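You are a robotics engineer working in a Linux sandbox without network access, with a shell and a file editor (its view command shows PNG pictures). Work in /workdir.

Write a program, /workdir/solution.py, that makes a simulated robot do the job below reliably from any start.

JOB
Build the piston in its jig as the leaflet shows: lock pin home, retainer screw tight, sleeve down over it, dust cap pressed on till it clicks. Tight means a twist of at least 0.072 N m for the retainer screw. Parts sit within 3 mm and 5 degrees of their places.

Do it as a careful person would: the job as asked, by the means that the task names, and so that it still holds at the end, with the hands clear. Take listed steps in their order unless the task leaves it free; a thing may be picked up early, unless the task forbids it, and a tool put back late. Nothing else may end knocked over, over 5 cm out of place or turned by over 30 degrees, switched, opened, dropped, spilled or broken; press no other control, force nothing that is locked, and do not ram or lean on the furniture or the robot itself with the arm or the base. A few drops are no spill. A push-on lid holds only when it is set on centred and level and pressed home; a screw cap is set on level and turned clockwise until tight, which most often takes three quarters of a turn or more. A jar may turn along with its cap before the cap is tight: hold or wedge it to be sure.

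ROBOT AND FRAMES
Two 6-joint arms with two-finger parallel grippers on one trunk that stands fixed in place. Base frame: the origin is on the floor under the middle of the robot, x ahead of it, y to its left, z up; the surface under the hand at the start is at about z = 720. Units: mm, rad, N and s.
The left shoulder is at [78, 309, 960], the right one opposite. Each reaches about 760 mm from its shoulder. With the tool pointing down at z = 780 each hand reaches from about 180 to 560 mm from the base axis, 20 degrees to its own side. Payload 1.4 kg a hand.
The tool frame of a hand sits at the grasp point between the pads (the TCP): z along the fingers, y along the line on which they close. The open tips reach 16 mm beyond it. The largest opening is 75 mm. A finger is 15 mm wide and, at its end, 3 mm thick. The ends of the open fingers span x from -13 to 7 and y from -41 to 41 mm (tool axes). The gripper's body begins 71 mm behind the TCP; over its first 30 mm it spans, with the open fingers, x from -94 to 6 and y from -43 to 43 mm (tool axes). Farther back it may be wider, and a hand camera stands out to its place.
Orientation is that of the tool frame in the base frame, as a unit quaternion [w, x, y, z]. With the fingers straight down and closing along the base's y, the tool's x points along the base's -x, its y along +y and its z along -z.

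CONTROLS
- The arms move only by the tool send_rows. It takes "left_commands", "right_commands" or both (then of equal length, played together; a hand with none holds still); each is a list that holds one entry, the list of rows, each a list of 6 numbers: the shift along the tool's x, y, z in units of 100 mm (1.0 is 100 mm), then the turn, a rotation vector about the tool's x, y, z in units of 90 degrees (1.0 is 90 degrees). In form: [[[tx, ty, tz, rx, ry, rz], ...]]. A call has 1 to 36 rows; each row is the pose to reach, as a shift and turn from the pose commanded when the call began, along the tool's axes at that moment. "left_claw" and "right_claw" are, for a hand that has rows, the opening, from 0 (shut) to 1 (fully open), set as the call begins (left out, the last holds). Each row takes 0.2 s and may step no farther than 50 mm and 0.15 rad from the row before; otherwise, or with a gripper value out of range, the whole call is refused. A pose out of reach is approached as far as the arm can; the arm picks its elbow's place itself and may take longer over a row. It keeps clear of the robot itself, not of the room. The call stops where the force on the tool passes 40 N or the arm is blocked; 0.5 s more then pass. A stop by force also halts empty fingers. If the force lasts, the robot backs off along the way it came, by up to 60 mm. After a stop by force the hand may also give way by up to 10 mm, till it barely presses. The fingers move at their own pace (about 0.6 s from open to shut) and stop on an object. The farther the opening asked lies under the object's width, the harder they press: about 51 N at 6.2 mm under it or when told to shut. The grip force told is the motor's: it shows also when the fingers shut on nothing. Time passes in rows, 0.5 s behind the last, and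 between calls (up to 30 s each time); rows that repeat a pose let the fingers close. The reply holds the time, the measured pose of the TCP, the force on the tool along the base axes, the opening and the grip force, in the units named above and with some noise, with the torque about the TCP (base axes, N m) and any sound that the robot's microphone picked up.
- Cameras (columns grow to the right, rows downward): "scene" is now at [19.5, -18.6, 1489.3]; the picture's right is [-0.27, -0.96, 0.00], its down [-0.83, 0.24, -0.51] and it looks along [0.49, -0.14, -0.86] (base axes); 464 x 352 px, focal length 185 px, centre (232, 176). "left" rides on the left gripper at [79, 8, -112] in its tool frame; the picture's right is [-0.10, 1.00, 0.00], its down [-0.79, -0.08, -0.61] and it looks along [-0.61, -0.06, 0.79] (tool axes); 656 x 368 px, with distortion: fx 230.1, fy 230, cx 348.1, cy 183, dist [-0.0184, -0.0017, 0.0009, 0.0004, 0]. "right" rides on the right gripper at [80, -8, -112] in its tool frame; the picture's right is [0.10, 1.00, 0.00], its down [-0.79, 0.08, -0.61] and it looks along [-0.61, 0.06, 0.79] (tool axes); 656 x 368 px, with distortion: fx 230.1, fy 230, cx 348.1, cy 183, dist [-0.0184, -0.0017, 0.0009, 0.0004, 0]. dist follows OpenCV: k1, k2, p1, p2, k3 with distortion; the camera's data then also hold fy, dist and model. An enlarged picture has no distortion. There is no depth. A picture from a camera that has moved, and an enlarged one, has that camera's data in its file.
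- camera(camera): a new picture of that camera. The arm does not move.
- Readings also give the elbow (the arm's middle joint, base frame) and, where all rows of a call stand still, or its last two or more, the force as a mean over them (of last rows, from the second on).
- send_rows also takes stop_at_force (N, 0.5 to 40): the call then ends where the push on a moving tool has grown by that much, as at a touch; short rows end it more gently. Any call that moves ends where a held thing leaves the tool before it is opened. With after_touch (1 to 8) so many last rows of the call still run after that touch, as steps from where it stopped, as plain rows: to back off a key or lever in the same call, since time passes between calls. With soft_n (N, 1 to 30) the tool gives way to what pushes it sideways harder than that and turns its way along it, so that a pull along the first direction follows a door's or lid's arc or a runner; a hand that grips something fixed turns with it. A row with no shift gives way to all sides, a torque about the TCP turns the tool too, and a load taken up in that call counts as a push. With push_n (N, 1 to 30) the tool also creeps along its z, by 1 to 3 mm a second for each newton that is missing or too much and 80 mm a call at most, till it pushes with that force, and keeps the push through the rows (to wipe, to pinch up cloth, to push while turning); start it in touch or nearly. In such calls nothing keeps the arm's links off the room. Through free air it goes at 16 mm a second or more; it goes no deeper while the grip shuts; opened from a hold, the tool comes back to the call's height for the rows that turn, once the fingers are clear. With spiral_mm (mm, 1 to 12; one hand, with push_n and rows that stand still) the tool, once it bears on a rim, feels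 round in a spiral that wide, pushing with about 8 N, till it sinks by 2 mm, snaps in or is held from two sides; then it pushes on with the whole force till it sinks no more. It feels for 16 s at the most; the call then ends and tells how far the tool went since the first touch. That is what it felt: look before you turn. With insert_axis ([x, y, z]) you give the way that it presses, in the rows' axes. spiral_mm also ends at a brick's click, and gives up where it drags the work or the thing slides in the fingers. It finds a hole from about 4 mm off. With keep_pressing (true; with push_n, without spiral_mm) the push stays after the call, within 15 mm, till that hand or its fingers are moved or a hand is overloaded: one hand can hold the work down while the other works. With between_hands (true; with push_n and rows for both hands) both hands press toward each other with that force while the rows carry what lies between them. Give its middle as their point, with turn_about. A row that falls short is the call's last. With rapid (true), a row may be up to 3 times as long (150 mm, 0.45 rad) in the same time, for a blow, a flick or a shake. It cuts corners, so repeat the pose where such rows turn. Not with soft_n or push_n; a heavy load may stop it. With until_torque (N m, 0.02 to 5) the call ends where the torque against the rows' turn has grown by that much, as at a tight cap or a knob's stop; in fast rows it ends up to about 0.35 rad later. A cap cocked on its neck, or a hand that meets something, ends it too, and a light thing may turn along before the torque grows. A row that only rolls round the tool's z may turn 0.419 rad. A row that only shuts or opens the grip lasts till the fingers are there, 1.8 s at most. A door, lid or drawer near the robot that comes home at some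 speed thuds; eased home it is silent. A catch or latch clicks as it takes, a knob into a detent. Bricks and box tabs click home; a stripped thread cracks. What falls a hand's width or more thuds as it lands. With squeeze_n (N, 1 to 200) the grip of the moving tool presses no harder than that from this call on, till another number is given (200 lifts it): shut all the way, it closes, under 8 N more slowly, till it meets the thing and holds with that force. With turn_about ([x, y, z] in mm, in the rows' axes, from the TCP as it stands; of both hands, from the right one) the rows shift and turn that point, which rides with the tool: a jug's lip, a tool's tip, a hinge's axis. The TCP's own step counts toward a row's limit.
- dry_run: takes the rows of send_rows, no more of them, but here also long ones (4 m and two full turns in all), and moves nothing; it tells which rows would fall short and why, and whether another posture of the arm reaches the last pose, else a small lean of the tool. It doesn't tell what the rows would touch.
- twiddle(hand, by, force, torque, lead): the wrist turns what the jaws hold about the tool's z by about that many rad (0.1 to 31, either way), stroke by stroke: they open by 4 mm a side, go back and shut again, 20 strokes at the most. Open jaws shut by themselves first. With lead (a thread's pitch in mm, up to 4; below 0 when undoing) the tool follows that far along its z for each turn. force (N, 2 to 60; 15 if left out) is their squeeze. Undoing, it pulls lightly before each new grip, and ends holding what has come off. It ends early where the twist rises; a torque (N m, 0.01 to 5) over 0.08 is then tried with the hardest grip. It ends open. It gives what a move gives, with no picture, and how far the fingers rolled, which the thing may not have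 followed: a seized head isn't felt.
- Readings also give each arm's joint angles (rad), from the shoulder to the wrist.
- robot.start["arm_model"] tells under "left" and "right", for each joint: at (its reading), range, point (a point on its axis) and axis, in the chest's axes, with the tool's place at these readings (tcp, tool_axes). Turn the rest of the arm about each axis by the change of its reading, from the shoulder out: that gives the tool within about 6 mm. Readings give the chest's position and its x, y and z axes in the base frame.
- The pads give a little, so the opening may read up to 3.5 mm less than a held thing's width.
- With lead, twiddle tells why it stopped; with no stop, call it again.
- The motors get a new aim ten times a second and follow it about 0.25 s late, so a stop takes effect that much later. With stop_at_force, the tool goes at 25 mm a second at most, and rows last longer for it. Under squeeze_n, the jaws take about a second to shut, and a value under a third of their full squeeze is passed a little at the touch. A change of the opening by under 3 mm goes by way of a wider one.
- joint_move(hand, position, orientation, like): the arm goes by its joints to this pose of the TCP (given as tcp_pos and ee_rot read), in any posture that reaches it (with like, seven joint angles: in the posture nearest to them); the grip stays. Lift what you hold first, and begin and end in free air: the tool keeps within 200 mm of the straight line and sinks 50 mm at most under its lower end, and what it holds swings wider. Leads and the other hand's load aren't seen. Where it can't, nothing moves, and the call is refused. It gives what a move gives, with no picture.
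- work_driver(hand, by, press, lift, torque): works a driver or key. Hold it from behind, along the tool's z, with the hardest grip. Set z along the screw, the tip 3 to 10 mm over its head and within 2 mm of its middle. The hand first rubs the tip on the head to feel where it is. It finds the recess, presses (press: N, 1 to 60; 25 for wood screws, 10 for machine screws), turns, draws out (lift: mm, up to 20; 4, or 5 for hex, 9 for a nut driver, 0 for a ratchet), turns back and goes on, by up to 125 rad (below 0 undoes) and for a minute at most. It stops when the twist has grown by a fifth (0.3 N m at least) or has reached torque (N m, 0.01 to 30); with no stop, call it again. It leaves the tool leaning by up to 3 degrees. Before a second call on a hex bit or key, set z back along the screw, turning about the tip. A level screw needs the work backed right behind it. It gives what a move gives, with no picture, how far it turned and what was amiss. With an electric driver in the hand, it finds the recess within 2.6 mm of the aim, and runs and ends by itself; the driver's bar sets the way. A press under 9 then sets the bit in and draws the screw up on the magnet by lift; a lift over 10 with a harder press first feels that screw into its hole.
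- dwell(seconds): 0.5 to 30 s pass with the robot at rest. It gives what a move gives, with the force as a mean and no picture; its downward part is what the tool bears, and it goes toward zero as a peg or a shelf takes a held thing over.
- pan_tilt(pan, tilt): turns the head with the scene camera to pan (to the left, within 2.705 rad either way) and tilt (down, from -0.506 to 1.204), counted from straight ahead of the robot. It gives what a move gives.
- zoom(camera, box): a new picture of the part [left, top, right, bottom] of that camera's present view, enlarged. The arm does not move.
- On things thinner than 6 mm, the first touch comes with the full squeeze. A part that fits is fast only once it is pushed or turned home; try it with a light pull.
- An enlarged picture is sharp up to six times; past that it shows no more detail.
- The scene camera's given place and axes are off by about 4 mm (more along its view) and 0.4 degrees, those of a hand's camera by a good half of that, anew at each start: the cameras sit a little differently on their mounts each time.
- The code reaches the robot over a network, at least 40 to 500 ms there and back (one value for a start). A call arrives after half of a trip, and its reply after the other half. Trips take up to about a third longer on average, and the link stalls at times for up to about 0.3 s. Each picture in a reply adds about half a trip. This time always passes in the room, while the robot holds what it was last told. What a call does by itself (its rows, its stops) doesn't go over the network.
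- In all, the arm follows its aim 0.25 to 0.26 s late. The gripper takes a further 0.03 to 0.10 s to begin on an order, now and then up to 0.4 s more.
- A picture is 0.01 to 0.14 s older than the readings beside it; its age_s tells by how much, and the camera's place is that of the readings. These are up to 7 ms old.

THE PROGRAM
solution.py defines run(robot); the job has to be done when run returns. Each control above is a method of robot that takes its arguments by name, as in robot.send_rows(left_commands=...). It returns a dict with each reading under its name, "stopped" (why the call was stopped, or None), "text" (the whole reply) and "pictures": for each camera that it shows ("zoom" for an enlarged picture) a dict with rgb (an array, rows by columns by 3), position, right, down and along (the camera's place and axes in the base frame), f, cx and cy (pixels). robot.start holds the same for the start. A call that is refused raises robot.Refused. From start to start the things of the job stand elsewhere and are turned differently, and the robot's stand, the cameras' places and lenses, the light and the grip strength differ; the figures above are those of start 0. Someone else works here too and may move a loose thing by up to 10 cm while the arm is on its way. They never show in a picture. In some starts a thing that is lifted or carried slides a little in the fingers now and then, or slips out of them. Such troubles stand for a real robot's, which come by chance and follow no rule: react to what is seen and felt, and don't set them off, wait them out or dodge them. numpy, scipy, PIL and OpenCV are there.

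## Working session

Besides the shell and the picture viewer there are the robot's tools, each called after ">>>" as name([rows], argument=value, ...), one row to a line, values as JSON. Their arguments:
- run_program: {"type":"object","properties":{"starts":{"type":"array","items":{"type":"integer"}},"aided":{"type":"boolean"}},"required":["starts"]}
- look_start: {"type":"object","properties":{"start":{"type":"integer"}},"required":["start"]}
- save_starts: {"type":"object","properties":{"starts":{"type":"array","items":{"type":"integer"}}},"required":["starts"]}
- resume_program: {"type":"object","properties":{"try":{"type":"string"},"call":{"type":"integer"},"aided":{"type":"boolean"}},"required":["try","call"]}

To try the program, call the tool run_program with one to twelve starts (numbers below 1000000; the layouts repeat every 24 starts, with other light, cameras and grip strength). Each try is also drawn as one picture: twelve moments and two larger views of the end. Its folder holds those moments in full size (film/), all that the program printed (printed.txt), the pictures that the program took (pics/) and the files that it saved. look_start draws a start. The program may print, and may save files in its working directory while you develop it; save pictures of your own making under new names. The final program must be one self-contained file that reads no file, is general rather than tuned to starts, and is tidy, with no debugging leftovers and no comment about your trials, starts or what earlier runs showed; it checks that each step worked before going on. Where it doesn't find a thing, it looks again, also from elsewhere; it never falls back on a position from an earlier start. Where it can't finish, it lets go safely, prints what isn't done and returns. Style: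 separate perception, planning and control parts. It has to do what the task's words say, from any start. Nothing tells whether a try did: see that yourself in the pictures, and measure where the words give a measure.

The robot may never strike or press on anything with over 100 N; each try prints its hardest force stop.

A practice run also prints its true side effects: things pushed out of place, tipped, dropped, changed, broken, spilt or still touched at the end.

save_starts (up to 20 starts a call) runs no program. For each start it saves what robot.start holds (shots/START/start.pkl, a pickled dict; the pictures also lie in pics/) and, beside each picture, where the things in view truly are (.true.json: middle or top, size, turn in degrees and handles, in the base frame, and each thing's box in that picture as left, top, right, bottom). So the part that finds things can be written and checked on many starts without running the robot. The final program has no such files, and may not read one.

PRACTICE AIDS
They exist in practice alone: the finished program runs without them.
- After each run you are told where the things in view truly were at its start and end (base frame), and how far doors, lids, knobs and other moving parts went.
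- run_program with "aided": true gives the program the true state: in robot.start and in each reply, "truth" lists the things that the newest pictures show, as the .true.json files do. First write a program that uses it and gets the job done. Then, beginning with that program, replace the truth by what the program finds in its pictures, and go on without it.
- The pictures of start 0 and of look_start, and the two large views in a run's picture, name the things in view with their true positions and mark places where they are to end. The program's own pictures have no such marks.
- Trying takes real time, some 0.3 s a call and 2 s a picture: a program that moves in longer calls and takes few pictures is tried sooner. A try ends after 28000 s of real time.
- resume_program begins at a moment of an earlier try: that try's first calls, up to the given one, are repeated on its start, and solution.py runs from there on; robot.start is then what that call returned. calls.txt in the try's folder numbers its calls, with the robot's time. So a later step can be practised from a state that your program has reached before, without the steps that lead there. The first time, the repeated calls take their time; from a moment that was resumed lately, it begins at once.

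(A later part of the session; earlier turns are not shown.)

```bash
cd /workdir; cat src/31_find.py src/32_eyes.py
```

```text
AREA = np.array([[190, -560], [770, 450]])


def coloured_spots(view, kind, spare):
    """Spots on the table where the thing's colour shows outside the things in spare, the richest first."""
    mask = np.uint8(likeness(cv2.GaussianBlur(view.rgb, (0, 0), 0.7), kind.colour) > (0.75 if kind.colour == "metal" else 0.5))
    mask &= 1 - cv2.dilate(view.silhouette(spare), np.ones((5, 5)))
    mask = cv2.morphologyEx(mask, cv2.MORPH_OPEN, np.ones((2, 2)))
    if kind.colour == "metal":
        _, labels, sizes, centres = cv2.connectedComponentsWithStats(mask)
        across = np.maximum(sizes[:, 2], sizes[:, 3]) * view.depth(view.at_height(centres, TABLE)) / view.focal
        mask &= (across < 2 * kind.radius + 90)[labels]
    height = TABLE + place(kind.rests[0], kind.middle)[2]
    points = view.at_height(np.argwhere(mask)[:, ::-1], height)
    points = points[((points[:, :2] > AREA[0]) & (points[:, :2] < AREA[1])).all(1)]
    areas = (view.depth(points) / view.focal) ** 2
    spots = []
    while len(points) and len(spots) < 12:
        cells = np.unique(points[:, :2] // kind.radius, axis=0, return_inverse=True)[1]
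        spot = points[cells == np.bincount(cells, areas).argmax()].mean(0)
        for _ in range(3):
            near = norm(points - spot, axis=1) < 1.1 * kind.radius
            spot = points[near].mean(0)
        if areas[near].sum() > 0.08 * kind.radius ** 2:
            spots.append(spot)
        points, areas = points[~near], areas[~near]
    return spots


def settle_on(view, kind, poses, reach, spare=(), height=1.5):
    """The best fit of a thing that lies near one of the poses, or None."""
    middle = place(poses[0], kind.middle)
    view = view.around(middle, kind.radius + reach + 10)
    best = None
    if view is not None:
        for T in slide(view, kind.shape, poses, reach, True, spare)[:4]:
            lean = 0.012 if abs(T[2, 2]) > 0.99 else 0.12
            prior = belief(T, np.array([8, 8, height]), np.array([lean, lean, 0.15]), kind.middle)
            fit = Fit([view], kind.shape, T, prior, WIDE if view.focal > 3 * view.depth(middle) else NEAR)
            if best is None or fit.score > best.score:
                best = fit
    return best


def leaned(view, kind, fit):
    """The best fit among other leans and distances, for a thing that may have fallen against another."""
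    for step in (24, 12, 5):
        middle = place(fit.pose, kind.middle)
        turns = rotation(np.vstack([ring(step * DEG, 0, 8), np.zeros(3)]))
        places = middle + np.outer([-step / 3, 0, step / 3], unit(middle - view.eye))
        starts = (frame(turns[:, None], places) @ shift(-middle) @ fit.pose).reshape(-1, 4, 4)
        fits = [Fit([view], kind.shape, T, belief(T, 5, 0.08, kind.middle), WIDE) for T in slide(view, kind.shape, starts, 8)[:6]]
        fit = max(fits, key=lambda f: f.score, default=fit)
    return Fit([view], kind.shape, fit.pose, belief(fit.pose, 1, 0.02, kind.middle))


def stands_free(view, shape, T):
    """The share of a thing's surroundings in the picture that is bare mat or a known thing."""
    own = view.silhouette([(shape, T)])
    around = cv2.dilate(own, np.ones((15, 15))) > cv2.dilate(own, np.ones((7, 7)))
    known = cv2.dilate(view.silhouette(view.screens), np.ones((7, 7)))[around]
    return np.mean((likeness(view.rgb[around], "mat") > 0.3) | (known > 0)) if around.any() else 0


def accounts_for(view, kind, T, middle):
    """Of all that is neither mat nor a known thing around a place in the picture, the share that a thing there covers."""
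    near = np.zeros(view.rgb.shape[:2], np.uint8)
    cv2.circle(near, view.project(middle).round().astype(int), int(1.2 * kind.radius * view.focal / view.depth(middle)), 1, -1)
    others = view.silhouette([thing for thing in view.screens if thing[0] is not kind.shape])
    strange = (likeness(view.rgb, "mat") < 0.1) & (near > cv2.dilate(others, np.ones((9, 9))))
    return cv2.dilate(view.silhouette([(kind.shape, T)]), np.ones((5, 5)))[strange].sum() / (strange.sum() + 50)


def find(view, kind, rests, spare):
    """The places in a view where a thing may lie in one of the rests, as fits, the likeliest first."""
    fits = []
    for spot in coloured_spots(view, kind, spare):
        for rest in rests:
            fit = settle_on(view, kind, kind.lying(rest, spot, kind.headings(rest)), max(8, 0.7 * kind.radius), spare)
            if fit:
                fit.score *= min(1, 0.1 + 1.2 * stands_free(view, kind.shape, fit.pose))
                fits.append(fit)
        if fits and max(f.score for f in fits) > 0.58 and kind.radius > 20:
            break
    distinct = []
    for fit in sorted(fits, key=lambda f: -f.score):
        middle = place(fit.pose, kind.middle)
        if fit.score > kind.least and all(norm(middle - place(f.pose, kind.middle)) > 15 for f in distinct):
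            distinct.append(fit)
    return distinct


def find_leaflet(view):
    """The leaflet as a block that leans on its lower edge, and its pose; None if it is not in the picture."""
    brightness, hue = log_colour(view.rgb)
    paper = np.uint8((brightness[..., 0] > np.log(115)) & (norm(hue, axis=2) < 0.2))
    table = np.zeros_like(paper)
    corners = np.array([[x, y, TABLE] for x, y in ((550, -560), (850, -560), (850, 520), (550, 520))])
    cv2.fillConvexPoly(table, view.project(corners).round().astype(np.int32), 1)
    paper = cv2.morphologyEx(paper & table, cv2.MORPH_CLOSE, np.ones((5, 5)))
    for outline in sorted(cv2.findContours(paper, cv2.RETR_EXTERNAL, cv2.CHAIN_APPROX_NONE)[0], key=cv2.contourArea)[:-5:-1]:
        corners = view.at_height(cv2.approxPolyDP(cv2.convexHull(outline), 4, True)[:, 0], TABLE)
        for a, b in sorted(zip(corners, np.roll(corners, 1, 0)), key=lambda side: side[0][0] + side[1][0]):
            if abs(a[1] - b[1]) > max(220, 2 * abs(a[0] - b[0])):
                half = norm(a - b) / 2 + 10
                shape = Shape(30)
                shape.block([-6, -half, -5], [40, half, 300])
                heading = bearing(np.cross((a - b) * np.sign(a[1] - b[1]), Z))
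                return shape, shift((a + b) / 2) @ spin(Z, heading) @ spin(Y, 0.1)
    return None
class Eyes:
    """Takes the pictures and turns them into views of the bench."""

    def __init__(self, robot, bench, arms):
        self.robot, self.bench, self.arms = robot, bench, arms
        self.head = None
        self.refuted, self.last_seen = [], {}

    def screens(self):
        """All that can stand in a camera's way."""
        hands = [(hand_shape(round(arm.width)), arm.tool) for arm in self.arms]
        loads = [(self.bench.shapes[arm.load], arm.tool @ arm.grip) for arm in self.arms if arm.load]
        return self.bench.things() + hands + loads

    def zoom(self, camera, box):
        return self.robot.zoom(camera=camera, box=[int(round(b)) for b in box])["pictures"]["zoom"]

    def face_bench(self, pan):
        self.robot.pan_tilt(pan=pan, tilt=1.0)
        picture = self.robot.camera(camera="scene")["pictures"]["scene"]
        self.head = View(picture["rgb"], picture["f"], (picture["cx"], picture["cy"]), camera_pose(picture))

    def overview(self, columns):
        """The bench as the head sees it, put together from enlarged pictures."""
        uv = self.head.project(np.array([[x, y, TABLE] for x in AREA[:, 0] for y in AREA[:, 1]]))
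        top, bottom = self.head.project(np.array([[700, 0, TABLE + 170], [AREA[0, 0], 0, TABLE]]))[:, 1]
        width = int(np.ceil(0.88 * np.ptp(uv[:, 0]) / columns / 29)) * 29
        height = width * 22 // 29
        rows = int(np.ceil((bottom - top) / height - 0.25))
        left, top = int(uv[:, 0].mean() - columns * width / 2), int(min(top, (top + bottom - rows * height) / 2 + 4))
        tiles = [[self.zoom("scene", [u, v, u + width, v + height]) for u in left + width * np.arange(columns)]
                 for v in top + height * np.arange(rows)]
        first = tiles[0][0]
        rgb = np.vstack([np.hstack([tile["rgb"] for tile in row]) for row in tiles])
        return View(rgb, first["f"], (first["cx"], first["cy"]), self.head.pose)

    def survey(self):
        """Looks for all things with the head's camera."""
        view, bench = self.overview(3), self.bench
        leaflet = find_leaflet(view)
        bench.poses.clear()
        if leaflet:
            bench.add("leaflet", *leaflet)
        for name, kind in KINDS.items():
            self.pick_out(view, name, kind.rests)
        bench.turn_board()

    def survey_again(self):
        """Looks whether the loose things are still in their places, and finds those that are not; gives the view."""
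        view, bench = self.overview(3), self.bench
        for name in [name for name in ("board", *PARTS) if name in bench.poses and name not in bench.mounted]:
            kind, T, view.screens = KINDS[name], bench.poses[name], self.screens()
            fit = settle_on(view, kind, T[None], 6, height=3)
            if fit and fit.seen > 0.7 and fit.score < kind.least + 0.08:
                del bench.poses[name]
                self.pick_out(view, name, kind.rests)
                bench.poses.setdefault(name, T)
        bench.turn_board()
        return view

    def pick_out(self, view, name, rests):
        """Looks for a thing in a view; places where a closer look has shown none count for less."""
        kind, view.screens = KINDS[name], self.screens()
        spare = [thing for thing in view.screens if thing[0] is not self.bench.shapes["board"] or name not in PARTS]
        fits = find(view, kind, rests, spare)
        for fit, (refuted, point) in itertools.product(fits, self.refuted):
            if refuted == name and norm(place(fit.pose, kind.middle) - point) < 15:
                fit.score *= 0.6
        best = max(fits, key=lambda f: f.score, default=None)
        if best and best.score > kind.least:
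            self.bench.poses[name] = best.pose

    def forget(self, name, refuted=False):
        """Notes that a thing has to be looked for; refuted says that it is not where it was believed to be."""
        if name in self.bench.poses:
            self.last_seen[name] = self.bench.middle(name)
            self.refuted += [(name, self.last_seen[name])] * refuted
            del self.bench.poses[name]

    def look(self, arm, centre, radius):
        """An enlarged view of a ball from a hand's camera."""
        pose, lens = arm.camera, arm.lens
        local = place(inv(pose), centre)
        if local[2] < 0.3 * norm(local):
            raise Trouble(f"the {arm.side} camera does not face what it should see")
        middle = np.array([lens["cx"], lens["cy"]]) + lens["f"] * local[:2] / local[2]
        half = lens["size"] * np.clip(lens["f"] * radius * norm(local) / local[2] ** 2 / lens["size"][1], 1 / 12, 0.5)
        middle = np.clip(middle, half, lens["size"] - half)
        picture = self.zoom(arm.side, np.r_[middle - half, middle + half])
        arm.read_camera(picture)
        view = View(picture["rgb"], picture["f"], (picture["cx"], picture["cy"]), arm.camera)
        view.screens = self.screens()
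        return view

    def fit_mount(self, arm):
        """Finds where the camera sits on the hand from its picture of the open fingers."""
        fingers, mount = hand_shape(round(arm.width)), arm.model.mount
        view = self.look(arm, place(arm.tool, [0, 0, 4]), 36)
        view.pose, view.screens = mount, []
        fits = [Fit([view], fingers, T, belief(T, 2, 0.004, mount[:3, 3])) for T in slide(view, fingers, HERE[None], 7)]
        if fits and fits[0].edges > 0.3:
            arm.model.mount = inv(fits[0].pose) @ mount
        return bool(fits) and fits[0].edges > 0.3

    def sight_jig(self, arm, reach):
        """Teaches the arm's model with one picture of the jig, which may show up to reach mm off its place."""
        shape, jig = self.bench.shapes["jig"], self.bench.poses["jig"]
        view = self.look(arm, place(jig, 35 * Z), 72 + reach)
        turned = shift(jig[:3, 3]) @ spin(view.pose[:3, 2], np.array([0, -1, 1]) * reach * 0.1 * DEG) @ frame(jig[:3, :3])
        fits = [Fit([view], shape, T, belief(T, 15, 0.1), WIDE)
                for T in slide(view, shape, turned, reach)[:2]]
        fit = max(fits, key=lambda f: f.score, default=None)
        if fit is None or fit.edges < 0.42:
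            return False
        arm.model.learn(arm.posture, jig @ inv(fit.pose) @ view.pose, jig, fit.information)
        return True

    def register(self, arm, view):
        """Sets a view, and the arm that took it, true on the jig."""
        shape, jig = self.bench.shapes["jig"], self.bench.poses["jig"]
        turn = adjoint(frame(jig[:3, :3].T))
        prior = np.linalg.inv(turn @ arm.model.doubt(arm.posture, jig[:3, 3], 3) @ turn.T)
        fits = [Fit([view], shape, jig, prior)]
        if fits[0].edges < 0.55:
            fits += [Fit([view], shape, T, prior, anchor=jig) for T in slide(view, shape, jig[None], 14)]
        fit = max(fits, key=lambda f: f.edges)
        if fit.edges < 0.35:
            raise Trouble(f"the {arm.side} camera does not make out the jig")
        view.pose = jig @ inv(fit.pose) @ view.pose
        arm.model.set_true(arm.posture, view.pose @ inv(arm.model.mount))
        view.screens = self.screens()
        return fit

    def examine(self, arm, name, fallen=False):
        """Finds a loose thing anew in a hand's picture, near where it is believed to lie; a fallen one may lie any way."""
        kind, T, middle = KINDS[name], self.bench.poses[name], self.bench.middle(name)
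        reach = 25 if fallen else 12
        view = self.look(arm, middle, kind.radius + reach)

        def merit(fit):
            unborne = np.clip(abs(self.bench.gap(name, fit.pose)) - 4, 0, 6)
            return fit.score + 0.5 * accounts_for(view, kind, fit.pose, middle) - 0.02 * unborne

        turns = np.arange(-21, 22, 3) * DEG if len(kind.headings(T)) > 1 else np.zeros(1)
        options = [(settle_on(view, kind, swung(T, middle, turns), reach, height=4), 0.04 * (not fallen))]
        if fallen or not options[0][0] or options[0][0].score < 0.55:
            others = [kind.lying(rest, middle, kind.headings(rest)) for rest in kind.fallen] + [swung(T, middle, turns + np.pi)]
            options += [(settle_on(view, kind, poses, reach, height=4), 0) for poses in others]
        ranked = sorted(((merit(fit) + bias, fit) for fit, bias in options if fit), key=lambda item: -item[0])
        ranked += [(merit(fit) - 0.07, fit) for fit in [leaned(view, kind, fit) for _, fit in ranked[:4 * fallen]]]
        fit = max((item for item in ranked if item[1].score > 0.28), key=lambda item: item[0], default=(0, None))[1]
        if fit:
            self.take_in(arm, name, fit)
        return fit

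    def refine(self, arm, name):
        """A last look at a loose thing from close by; it counts only if it nearly bears out what is believed."""
        kind, T, middle = KINDS[name], self.bench.poses[name], self.bench.middle(name)
        view = self.look(arm, middle, kind.radius + 5)
        prior = belief(T, 1.5, 0.015, kind.middle)
        fit = max((Fit([view], kind.shape, start, prior, WIDE) for start in [T, *slide(view, kind.shape, T[None], 4, True)]),
                  key=lambda f: f.score)
        if fit.score > 0.28 and fit.seen > 0.4 and norm(place(fit.pose, kind.middle) - middle) < 5:
            self.take_in(arm, name, fit)
        return fit

    def take_in(self, arm, name, fit):
        """Notes where a hand has seen a thing. Its height is known, so a small error in that is the arm's."""
        middle = KINDS[name].middle
        sunk = shift(np.clip(place(fit.anchor, middle) - place(fit.pose, middle), -4, 4) * Z)
        arm.model.set_true(arm.posture, sunk @ arm.tool)
        self.bench.poses[name] = sunk @ fit.pose

    def fit_load(self, arm, views, shifts, turns):
        """Fits what a hand holds; it may have slid, or turned about the line between the pads."""
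        shape, T = self.bench.shapes[arm.load], arm.tool @ arm.grip
        pinch = place(inv(arm.grip), 9 * Z)

        def fit_from(start):
            return Fit(views, shape, start, belief(start, shifts, turns, pinch, arm.tool), WIDE)

        def merit(fit):
            return fit.score - 0.4 / len(views) ** 2 * angle_between(fit.pose[:3, 2], T[:3, 2])

        fits = [fit_from(T)]
        if fits[0].worst < 0.42 or len(views) == 1:
            pivots = arm.tool @ shift(9 * Z) @ spin(Y, np.arange(-30, 31, 3) * DEG) @ shift(-9 * Z) @ arm.grip
            fits += [fit_from(start) for view in views for start in slide(view, shape, pivots, 8)[:3]]
        return max(fits, key=merit)

    def check_grip(self, arm):
        """Measures how a part sits in the hand."""
        kind = KINDS[arm.load]
        view = self.look(arm, place(arm.tool @ arm.grip, kind.middle), kind.radius + 6)
        fit = self.fit_load(arm, [view], np.array([2.5, 0.7, 2.5]), np.array([0.04, 0.08, 0.04]))
        if fit.edges > 0.3:
            arm.grip = inv(arm.tool) @ fit.pose
        return fit.edges > 0.3

    def set_true(self, arm, toward=None):
        """Sets an arm true on a picture of the jig, which reaches out toward a point; gives whether that worked."""
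        jig = place(self.bench.poses["jig"], 35 * Z)
        toward = jig if toward is None else toward
        try:
            self.register(arm, self.look(arm, (jig + toward) / 2, 60 + norm(jig - toward) / 2))
        except Trouble:
            return False
        return True

    def views_of(self, arms, point, radius):
        """Views of a ball near the jig from the hands that can be set true on the jig."""
        views = [self.look(arm, point, radius) for arm in arms if self.set_true(arm, point)]
        if not views:
            raise Trouble("no camera makes out the jig")
        for view in views:
            view.screens = self.screens()
        return views

    def fit_seated(self, name, views):
        """Refines the place of a part that is known to sit level in its seat."""
        T = self.bench.poses[name]
        fit = Fit(views, self.bench.shapes[name], T, belief(T, np.array([0.5, 0.5, 0.15]), np.array([0.002, 0.002, 0.01])))
        if fit.edges > 0.4:
            self.bench.poses[name] = fit.pose
        return fit

    def inspect(self, arms, part):
        """Measures a part that is believed to be at or near its seat; forgets its place if it is not there."""
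        kind, T, seat = KINDS[part.name], self.bench.poses[part.name], self.bench.seat(part)
        views = self.views_of(arms, place(T, part.shown), min(kind.radius, 35) + 10)
        starts = [T, seat @ spin(Z, bearing((inv(seat) @ T)[:3, 0]))]
        starts += [start for view in views for start in slide(view, kind.shape, T[None], 8)]
        fit = max((Fit(views, kind.shape, start, belief(start, 1.5, 0.03), WIDE) for start in starts), key=lambda f: f.score)
        if fit.score > 0.22:
            self.bench.poses[part.name] = fit.pose
        else:
            del self.bench.poses[part.name]
        return fit

    def gauge_stack(self, arms):
        """Follows the stack, which has some play in the jig; gives where the screw's seat is now."""
        bench, shape, T = self.bench, self.bench.shapes["retainer"], self.bench.poses["retainer"]
        views = self.views_of(arms, bench.seat(PARTS["screw"])[:3, 3], 30)
        starts = [T] + [start for view in views for start in slide(view, shape, T[None], 5, True)]
        prior = belief(T, np.array([2, 2, 0.4]), 0.01)
        fit = max((Fit(views, shape, start, prior) for start in starts), key=lambda f: f.edges)
        if fit.edges > 0.35:
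            bench.shift_stack((fit.pose - T)[:3, 3] * [1, 1, 0])
        return shift(bench.seat(PARTS["screw"])[:3, 3])

    def measure(self, arm, observers, part):
        """Measures where a held part is, and the thing that it goes onto, from two sides."""
        T, kind = arm.tool @ arm.grip, KINDS[part.name]
        size = min(kind.radius, 45)
        views = self.views_of([arm, *observers], place(T, part.tip + unit(kind.middle - part.tip) * 0.5 * size), size + 16)
        if part.on != "jig":
            self.fit_seated(part.on, views)
        fit = self.fit_load(arm, views, 1.5, 0.04)
        if fit.edges < 0.3:
            raise Trouble(f"the {part.name} is not to be seen in the hand")
        arm.grip = inv(arm.tool) @ fit.pose
```

```bash
cd /workdir; cat src/40_planner.py src/41_grasps.py
```

```text
# ======================================================================================================
# Planning
# ======================================================================================================

LEVERS = np.array([500, 500, 400, 280, 280, 170])
ROOM = [Prism(shift([0, 0, 700]), [165, 450, 200]), Prism(shift([0, 0, 1200]), [60, 60, 400], 60),
        Prism(shift([900, 0, 900]), [100, 900, 400])]
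FAR = 60.0


class Planner:
    """Finds postures and ways that keep the arms clear of the things, of the room and of each other."""

    def __init__(self, bench, arms):
        self.bench, self.arms = bench, arms
        self.random = np.random.default_rng(0)

    def load_balls(self, arm):
        if arm.load is None:
            return NO_BALLS
        skin = place(arm.grip, self.bench.shapes[arm.load].skin)
        return np.c_[skin, np.ones(len(skin))][::1 + len(skin) // 60]

    def taken_up_by(self, arm):
        """The balls that cover an arm where it is and where it is about to go."""
        spots, sizes = arm.model.balls(np.array([arm.posture, *arm.reserved]), arm.width, self.load_balls(arm))
        return spots.reshape(-1, 3), np.tile(sizes, len(spots))

    def clearance(self, arm, q, opening=None, extra=None, but=(), alone=False):
        """For each posture, the least distance of arm, hand and load from all but the things in but (up to FAR)."""
        q = np.atleast_2d(q)
        least = np.full(len(q), -FAR)
        ok = self.within_range(arm, q)
        if ok.any():
            centres, radii = arm.model.balls(q[ok], arm.width if opening is None else opening,
                                             self.load_balls(arm) if extra is None else extra)
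            gaps = np.minimum(centres[..., 2] - TABLE - radii, FAR)
            radii = np.broadcast_to(radii, gaps.shape)
            squares = (centres ** 2).sum(-1)
            for prism in self.bench.prisms(but) + ROOM:
                middle = prism.pose[:3, 3]
                near = squares - 2 * centres @ middle + middle @ middle < (norm(prism.half) + radii + gaps) ** 2
                near[:, :3] = False
                if near.any():
                    gaps[near] = np.minimum(gaps[near], prism.distance(centres[near]) - radii[near])
            least[ok] = gaps.min(1)
            if not alone:
                spots, sizes = self.taken_up_by(arm.other)
                apart = np.sqrt(abs(squares[..., None] - 2 * centres @ spots.T + (spots ** 2).sum(1)))
                least[ok] = np.minimum(least[ok], (apart - sizes - radii[..., None]).min((1, 2)) - 10)
        return least

    def risk(self, arm, q, opening):
        """A cost for postures near to the things that a touch would upset; their places are known only from afar."""
        centres, radii = arm.model.balls(q, opening)
        prisms = self.bench.prisms([name for name in self.bench.poses if name not in ("driver", "leaflet")])
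        gaps = np.min([(prism.distance(centres) - radii).min(1) for prism in prisms], 0, initial=FAR)
        return 6 * np.exp(-np.maximum(gaps, 0) / 6)

    @staticmethod
    def within_range(arm, q, slack=0.04):
        return arm.kinematics.slack(q) > slack

    def route(self, arm, goal, margin=25.0):
        """Postures that lead to the goal; close to both ends the margin shrinks to what is there."""
        ends = np.array([arm.posture, goal])
        poses, room = arm.model.tool(ends), self.clearance(arm, ends)
        nodes = np.vstack([ends, self.stopovers(arm, poses, margin)])
        lengths = norm((nodes[:, None] - nodes) * LEVERS, axis=2) + 30
        checked = set()
        for _ in range(150):
            total, previous = dijkstra(lengths, indices=0, return_predecessors=True)
            if total[1] > 1e6:
                break
            stops = [1]
            while stops[0]:
                stops.insert(0, previous[stops[0]])
            for a, b in zip(stops, stops[1:]):
                if (a, b) not in checked:
                    q = np.linspace(nodes[a], nodes[b], int(lengths[a, b] / 14) + 2)
                    away = norm(arm.model.tool(q)[:, None, :3, 3] - poses[:, :3, 3], axis=2)
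                    if (self.clearance(arm, q) < np.minimum(margin, (room - 1.5 + 0.25 * away).min(1))).any():
                        lengths[a, b] = lengths[b, a] = 1e7
                        break
                    checked.add((a, b))
            else:
                return nodes[stops[1:]]
        if margin > 15:
            return self.route(arm, goal, 14.0)
        raise Trouble(f"no free way for the {arm.side} arm")

    def stopovers(self, arm, ends, margin):
        """Free postures above and behind both ends of a way, and scattered between them."""
        random, count = self.random, 150
        inward = unit((arm.kinematics.base - ends[:, :3, 3]) * [1, 1, 0])
        near = [shift(up * Z + back * inward[i]) @ ends[i] for i in (0, 1) for up, back in
                ((30, 0), (60, 0), (110, 0), (180, 0), (40, 40), (90, 60), (160, 90), (0, 60), (30, 130))]
        near += [T @ shift(-back * Z) for T in ends for back in (40, 90)]
        poses = between(ends[0], ends[1], count - 1)
        poses[:, :3, :3] = rotation(np.outer(random.normal(0, 0.4, count), Z)) @ poses[:, :3, :3]
        poses[:, :3, 3] += random.normal(0, 90, (count, 3)) + 60 * Z + 70 * inward.mean(0)
        q = arm.model.solve(np.vstack([near, poses]), 1)
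        needed = np.r_[np.full(len(near), min(margin, 8)), np.full(count, margin + 5)]
        return q[self.clearance(arm, q) > needed][:70]

    def viewpoints(self, arm, target, distances, margin=25.0, lift=(12, 26), but=(), count=1500):
        """Free postures, and their cameras' places, from which the hand's camera sees a target past its fingers."""
        random = self.random
        wrist = random.uniform([-1.5, -1.0, -1.9], [0.3, 1.0, 1.9], (count, 3))
        R = spin(Z, bearing(target - arm.kinematics.base)) @ spin(Y, wrist[:, 0]) @ spin(X, wrist[:, 1]) @ spin(Z, wrist[:, 2]) @ DOWN
        aside, up = random.uniform(-0.3, 0.3, count), random.uniform(*lift, count) * DEG
        seen_at = unit(np.c_[aside, -np.tan(up), np.ones(count)]) * random.uniform(*distances, (count, 1))
        q = arm.model.solve(shift(target) @ R @ shift(-place(arm.model.mount, seen_at)), 1)
        q = q[self.within_range(arm, q, 0.1)]
        q = q[self.clearance(arm, q) > margin]
        eyes = (arm.model.tool(q) @ arm.model.mount)[:, :3, 3]
        clear = ~self.things_hide(eyes, target, but) & ~self.arm_hides(arm.other, eyes, target)
        return q[clear], eyes[clear]

    def lookout(self, arm, target, but):
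        """A posture from which a hand sees the target from low down and across the other hand's line of sight."""
        across = bearing(arm.other.camera[:3, 3] - target)
        for margin in (30, 18):
            q, eyes = self.viewpoints(arm, target, (165, 260), margin, but=but, count=3000)
            if len(q):
                way = unit(eyes - target)
                cost = 2 * np.cos(bearing(way) - across) ** 2 + 6 * (way[:, 2] - 0.42) ** 2 + norm(eyes - target, axis=1) / 120
                cost += 2 * np.maximum(way[:, 0] - 0.2, 0) + 0.15 / arm.kinematics.slack(q)
                return q[cost.argmin()]
        return None

    def overlook(self, target, distances, but=()):
        """The hand, and its posture, that sees a spot on the table most nearly from above; None for both if there is none."""
        best = (0.3, None, None)
        for arm in self.arms:
            q, eyes = self.viewpoints(arm, target, distances, 35, but=but)
            steep = unit(eyes - target)[:, 2] - 0.03 / arm.kinematics.slack(q)
            if len(q) and steep.max() > best[0]:
                best = steep.max(), arm, q[steep.argmax()]
        return best[1:]

    def things_hide(self, eyes, target, but=()):
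        """For which of the eyes a thing stands before the target."""
        lines = target + unit(eyes - target)[:, None] * np.arange(12, 130, 8)[:, None]
        return np.any([prism.distance(lines).min(1) < 2 for prism in self.bench.prisms(but)], 0)

    @staticmethod
    def arm_hides(arm, eyes, target):
        ways = unit(eyes - target)
        spots, sizes = arm.model.balls(arm.posture, arm.width)
        along = np.clip(ways @ (spots - target).T, 0, norm(eyes - target, axis=1)[:, None])
        gaps = norm(target + along[..., None] * ways[:, None] - spots, axis=2) - sizes
        return ((gaps < np.minimum(6, 0.2 * along)) & (along > 4)).any(1)
def raised(T, height):
    """The tool's pose moved as straight up as it can be without a step toward either jaw."""
    jaws = T[..., :3, 1]
    return shift(height * unit(Z - jaws[..., 2:] * jaws)) @ T


def askew(T, angle):
    """The tool's pose swung about the upright between its fingertips."""
    return swung(T, place(T, 11 * Z), angle)


class Move:
    """A hand's grasp on a part (the tool in the part's frame), and the pose in which it sets the part down."""

    def __init__(self, part, arm, hold, grasp, goal, cost):
        self.part, self.arm, self.hold, self.grasp, self.goal, self.cost = part, arm, hold, grasp, goal, cost
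        self.spare, self.skew, self.seats, self.topples = 15, 0.0, False, False

    @property
    def opening(self):
        return min(OPEN, self.hold.width + self.spare)

    def tool_on(self, T):
        """The tool's pose in which the jaws shut on the part at T."""
        return askew(T @ self.grasp, self.skew)


class GraspPlanner:
    """Chooses hand and grasp so that a part can be both picked up and put where it has to go."""

    LIFT = 30.0
    # how much wider than the part the jaws open, how far askew they come (degrees), and what that costs
    STYLES = ((18, 0, 0), (11, 0, 1.5), (7, 0, 4), (26, 20, 5), (26, -20, 5), (34, 38, 8), (34, -38, 8))

    def __init__(self, planner):
        self.planner, self.bench = planner, planner.bench
        self.failures = []

    def ease(self, arm, poses, level=6.0):
        """How awkward each of the tool's poses is for the arm; infinite out of reach or down on the table."""
        q = arm.kinematics.solve(poses)
        slack = arm.kinematics.slack(q)
        corners = np.array([[80, 0, -115, 1], [-90, 30, -55, 1], [-90, -30, -55, 1]])
        cost = 0.25 / np.maximum(slack, 0.01) + 0.6 * q[..., 4] ** 2 + 0.1 * q[..., 5] ** 2
        cost += level * poses[..., 2, 1] ** 2 + 0.8 * (1 + poses[..., 2, 2])
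        for failed, posture in self.failures:
            cost += 2.5 * (failed is arm) * np.exp(-((q - posture) ** 2).sum(-1) / 0.5 ** 2)
        return np.where((slack > 0.08) & ((poses[..., 2, :] @ corners.T).min(-1) > TABLE + 8), cost, np.inf)

    @staticmethod
    def leverage(poses, seat):
        """How far the soft wrist stands beside the axis of a seat, in units of half the hand's length."""
        return norm(place(inv(seat) @ poses, [-44, 0, -240])[:, :2], axis=1) / 120

    def with_room(self, arm, cost, poses, opening, needed, but=()):
        """Adds to the costs what it takes to be in these poses with the jaws so far open."""
        cost, some = cost.copy(), np.isfinite(cost)
        if some.any():
            q = arm.model.solve(poses[some], 1)
            room = self.planner.clearance(arm, q, opening, NO_BALLS, but, True)
            cost[some] += np.where(room > needed, 2 / np.maximum(room - needed + 1, 1) + self.planner.risk(arm, q, opening), np.inf)
        return cost

    def pick_costs(self, arm, hold, part, T, spare, skew=0.0):
        if skew and not hold.slim:
            return np.full(len(hold.grasps), np.inf)
        poses, opening = askew(T @ hold.grasps, skew), min(OPEN, hold.width + spare)
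        cost = self.with_room(arm, self.ease(arm, poses), poses, opening, 0.3)
        cost = self.with_room(arm, cost, poses, hold.width, 0.3, [part.name])
        for lift in (0.3 * self.LIFT, self.LIFT):
            cost = self.with_room(arm, cost, raised(poses, lift), opening, 0.3)
        some = np.isfinite(cost)
        for lift in (12, 50) * some.any().item():
            eyes = (raised(poses[some], lift) @ arm.model.mount)[:, :3, 3]
            cost[some] += 2.5 * self.planner.things_hide(eyes, place(T, KINDS[part.name].middle), [part.name])
        return cost

    def seat_costs(self, arm, hold, part, seat):
        skin = place(part.before(seat, part.entry + 14), KINDS[part.name].shape.skin)
        if not hold.seats or any(p.distance(skin).min() < 8 for p in self.bench.prisms([part.name, *self.bench.mounted])):
            return np.full(len(hold.grasps), np.inf)
        poses, above = (part.before(seat, distance) @ hold.grasps for distance in (part.short + hold.early, part.entry + 14))
        cost = (self.ease(arm, poses) + self.ease(arm, above)) / 2
        cost += (0.1 + part.force / 16) * self.leverage(poses, seat) ** 2 + hold.early / 2
        cost = self.with_room(arm, cost, poses, hold.width + 10, 2, [part.name])
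        return self.with_room(arm, cost, above, hold.width, 6, [part.name])

    def costs(self, method, part, *arguments):
        return {(arm, hold): method(arm, hold, part, *arguments) for arm in self.planner.arms for hold in part.holds}

    @staticmethod
    def link(part, first, second, goal):
        """The best move with the costs first at the one end and second at the other."""
        moves = []
        for arm, hold in first:
            total = first[arm, hold] + hold.least_alike(second[arm, hold])
            a = total.argmin()
            b = np.where(hold.alike == hold.alike[a], second[arm, hold], np.inf).argmin()
            moves.append(Move(part, arm, hold, hold.grasps[a], goal @ hold.grasps[b] @ inv(hold.grasps[a]), total[a]))
        return min(moves, key=lambda move: move.cost)

    def best_move(self, part):
        """The move that seats a part or, if that is awkward, lays it out better."""
        seat = self.bench.seat(part)
        seats = self.costs(self.seat_costs, part, seat)
        moves = []
        for spare, skew, penalty in self.STYLES:
            if moves and moves[0].cost < penalty + 9:
                break
            picks = self.costs(self.pick_costs, part, self.bench.poses[part.name], spare, skew * DEG)
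            new = [self.link(part, picks, seats, seat)]
            new[0].seats = True
            if min([new[0].cost + penalty] + [move.cost for move in moves]) > 9:
                new += self.lay_outs(part, min(spare, 18), picks, seats)
            for move in new:
                move.spare, move.skew, move.cost = spare, skew * DEG, move.cost + penalty
            moves = sorted(moves + new, key=lambda move: move.cost)
        return moves[0]

    def choose(self, part):
        """The next move toward seating a part; it may take another part out of the way."""
        bench, move = self.bench, self.best_move(part)
        places = np.array([bench.middle(part.name), part.before(bench.seat(part), part.entry)[:3, 3]])
        for other in PARTS.values():
            if move.cost < 13 or other is part or other.name in bench.mounted or other.name not in bench.poses:
                continue
            if norm(places - bench.middle(other.name), axis=1).min() < 170:
                kept = bench.poses.pop(other.name)
                freed = self.best_move(part).cost
                bench.poses[other.name] = kept
                if freed < min(move.cost - 6, 1e3):
                    picks = self.costs(self.pick_costs, other, kept, 15)
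                    asides = self.lay_outs(other, 15, picks, picks)
                    if asides:
                        return min(asides, key=lambda aside: aside.cost)
        if not np.isfinite(move.cost):
            raise Trouble(f"no hand can get at the {part.name}")
        return move

    def choose_push(self, part, seat):
        """The hand, and the pose of its shut fingers on the part, that push it home with the least strain on the wrist."""
        moves, now = [], self.bench.poses[part.name]
        poses = seat @ part.push.grasps
        for arm in self.planner.arms:
            cost = self.ease(arm, poses, 1.0) + 2 * self.leverage(poses, seat) ** 2
            cost[cost > np.sort(cost)[150]] = np.inf
            cost = self.with_room(arm, cost, poses, 0, 6, [part.name])
            cost = self.with_room(arm, cost, part.before(now, 3) @ part.push.grasps, 0, 2)
            cost = self.with_room(arm, cost, part.before(now, 12) @ part.push.grasps, 0, 6)
            moves.append(Move(part, arm, part.push, part.push.grasps[cost.argmin()], seat, cost.min()))
        move = min(moves, key=lambda move: move.cost)
        if not np.isfinite(move.cost):
            raise Trouble(f"no hand can push the {part.name}")
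        return move

    def choose_stroke(self, seat, arms, steps):
        """A hand, and its poses along an easy clockwise stroke about the screw, of up to so many steps of 10 degrees."""
        headings, best = np.arange(180, -181, -10) * DEG, (-np.inf, None, None)
        for arm in arms:
            toward = bearing(seat[:3, 3] - arm.kinematics.base)
            for grasp in TURNING:
                poses = shift(seat[:3, 3]) @ spin(Z, toward + headings) @ grasp
                cost = self.with_room(arm, self.ease(arm, poses), shift(3 * Z) @ poses, 22, 2, ["screw"])
                cost += 3 * angle_between(grasp[:3, 2], -Z)
                for a, b in itertools.combinations(range(len(poses)), 2):
                    if 3 <= b - a <= steps and (b - a) / 2 - cost[a:b + 1].max() > best[0]:
                        best = (b - a) / 2 - cost[a:b + 1].max(), arm, poses[a:b + 1]
        if best[1] is None:
            raise Trouble("no hand can turn the screw")
        return best[1:]

    def free_spots(self, part, count=6):
        """Spots on the table with room for a part and a hand; later parts keep out of the pin's way to the jig."""
        x, y = grid(np.arange(300, 540, 20.0), np.arange(-300, 301, 20.0))
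        spots = np.c_[x, y, np.full(len(x), TABLE + 10)]
        prisms = self.bench.prisms([part.name])
        if part.name not in ("rod", "pin"):
            prisms.append(Prism(self.bench.poses["jig"] @ shift(-150 * X), [150, 80, 50]))
        room = np.min([prism.distance(spots) for prism in prisms], 0) - KINDS[part.name].radius
        merit, chosen = np.where(room > 12, np.minimum(room, 60) - abs(y) / 15 - abs(x - 400) / 8, -np.inf), []
        while len(chosen) < count and np.isfinite(merit).any():
            chosen.append(spots[merit.argmax()])
            merit[norm(spots - chosen[-1], axis=1) < 75] = -np.inf
        return chosen

    def lay_outs(self, part, spare, picks, seats):
        """Moves to free spots, with the cost of going on from there to the seat added."""
        kind, kept = KINDS[part.name], self.bench.poses[part.name]
        picks = {key: cost for key, cost in picks.items() if np.isfinite(cost).any()}
        seats = {key: cost for key, cost in seats.items() if np.isfinite(cost).any()}
        lays = [(rest, rest) for rest in kind.stable] + [(pose, HERE) for pose in kind.toppling if kept[2, 2] < 0]
        lays = np.array([[kind.lying(pose, spot, heading * DEG) for pose in lay] for spot in self.free_spots(part) for lay in lays
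                         for heading in range(0, 360, 30 if abs(lay[0][2, 2]) < 0.99 else 360)])
        if not (picks and seats and len(lays)):
            return []

        def estimate(costs, poses):
            totals = []
            for (arm, hold), cost in costs.items():
                cost = hold.least_alike(cost)
                some = np.isfinite(cost)
                totals.append((self.ease(arm, poses[:, None] @ hold.grasps[some]) + cost[some]).min(1))
            return np.min(totals, 0)

        moves = []
        for T, rest in lays[np.argsort(estimate(picks, lays[:, 0]) + np.minimum(estimate(seats, lays[:, 1]), 30))[:12]]:
            self.bench.poses[part.name] = T
            move = self.link(part, picks, {key: self.pick_costs(*key, part, T, spare) for key in picks}, T)
            if np.isfinite(move.cost):
                self.bench.poses[part.name] = rest
                again = {key: self.pick_costs(*key, part, rest, 18) for key in seats}
                move.cost += min(self.link(part, seats, again, rest).cost, 30)
                move.topples = not np.allclose(T, rest)
                moves.append(move)
            if len(moves) == 3:
                break
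        self.bench.poses[part.name] = kept
        return moves

    def letting_go(self, move, goal):
        """The tool's pose that sets a part down at the goal, or as nearly so as it still can after a slide in the fingers."""
        arm, kind = move.arm, KINDS[move.part.name]
        tools = between(goal @ inv(arm.grip), goal @ move.grasp, 4)
        tools = shift(np.outer(kind.lowest(goal) - kind.lowest(tools @ arm.grip), Z)) @ tools
        room = np.minimum(self.planner.clearance(arm, arm.model.solve(tools), extra=NO_BALLS, alone=True), 0)
        return shift(min(-room.max(), 8) * Z) @ tools[room.argmax()]
```

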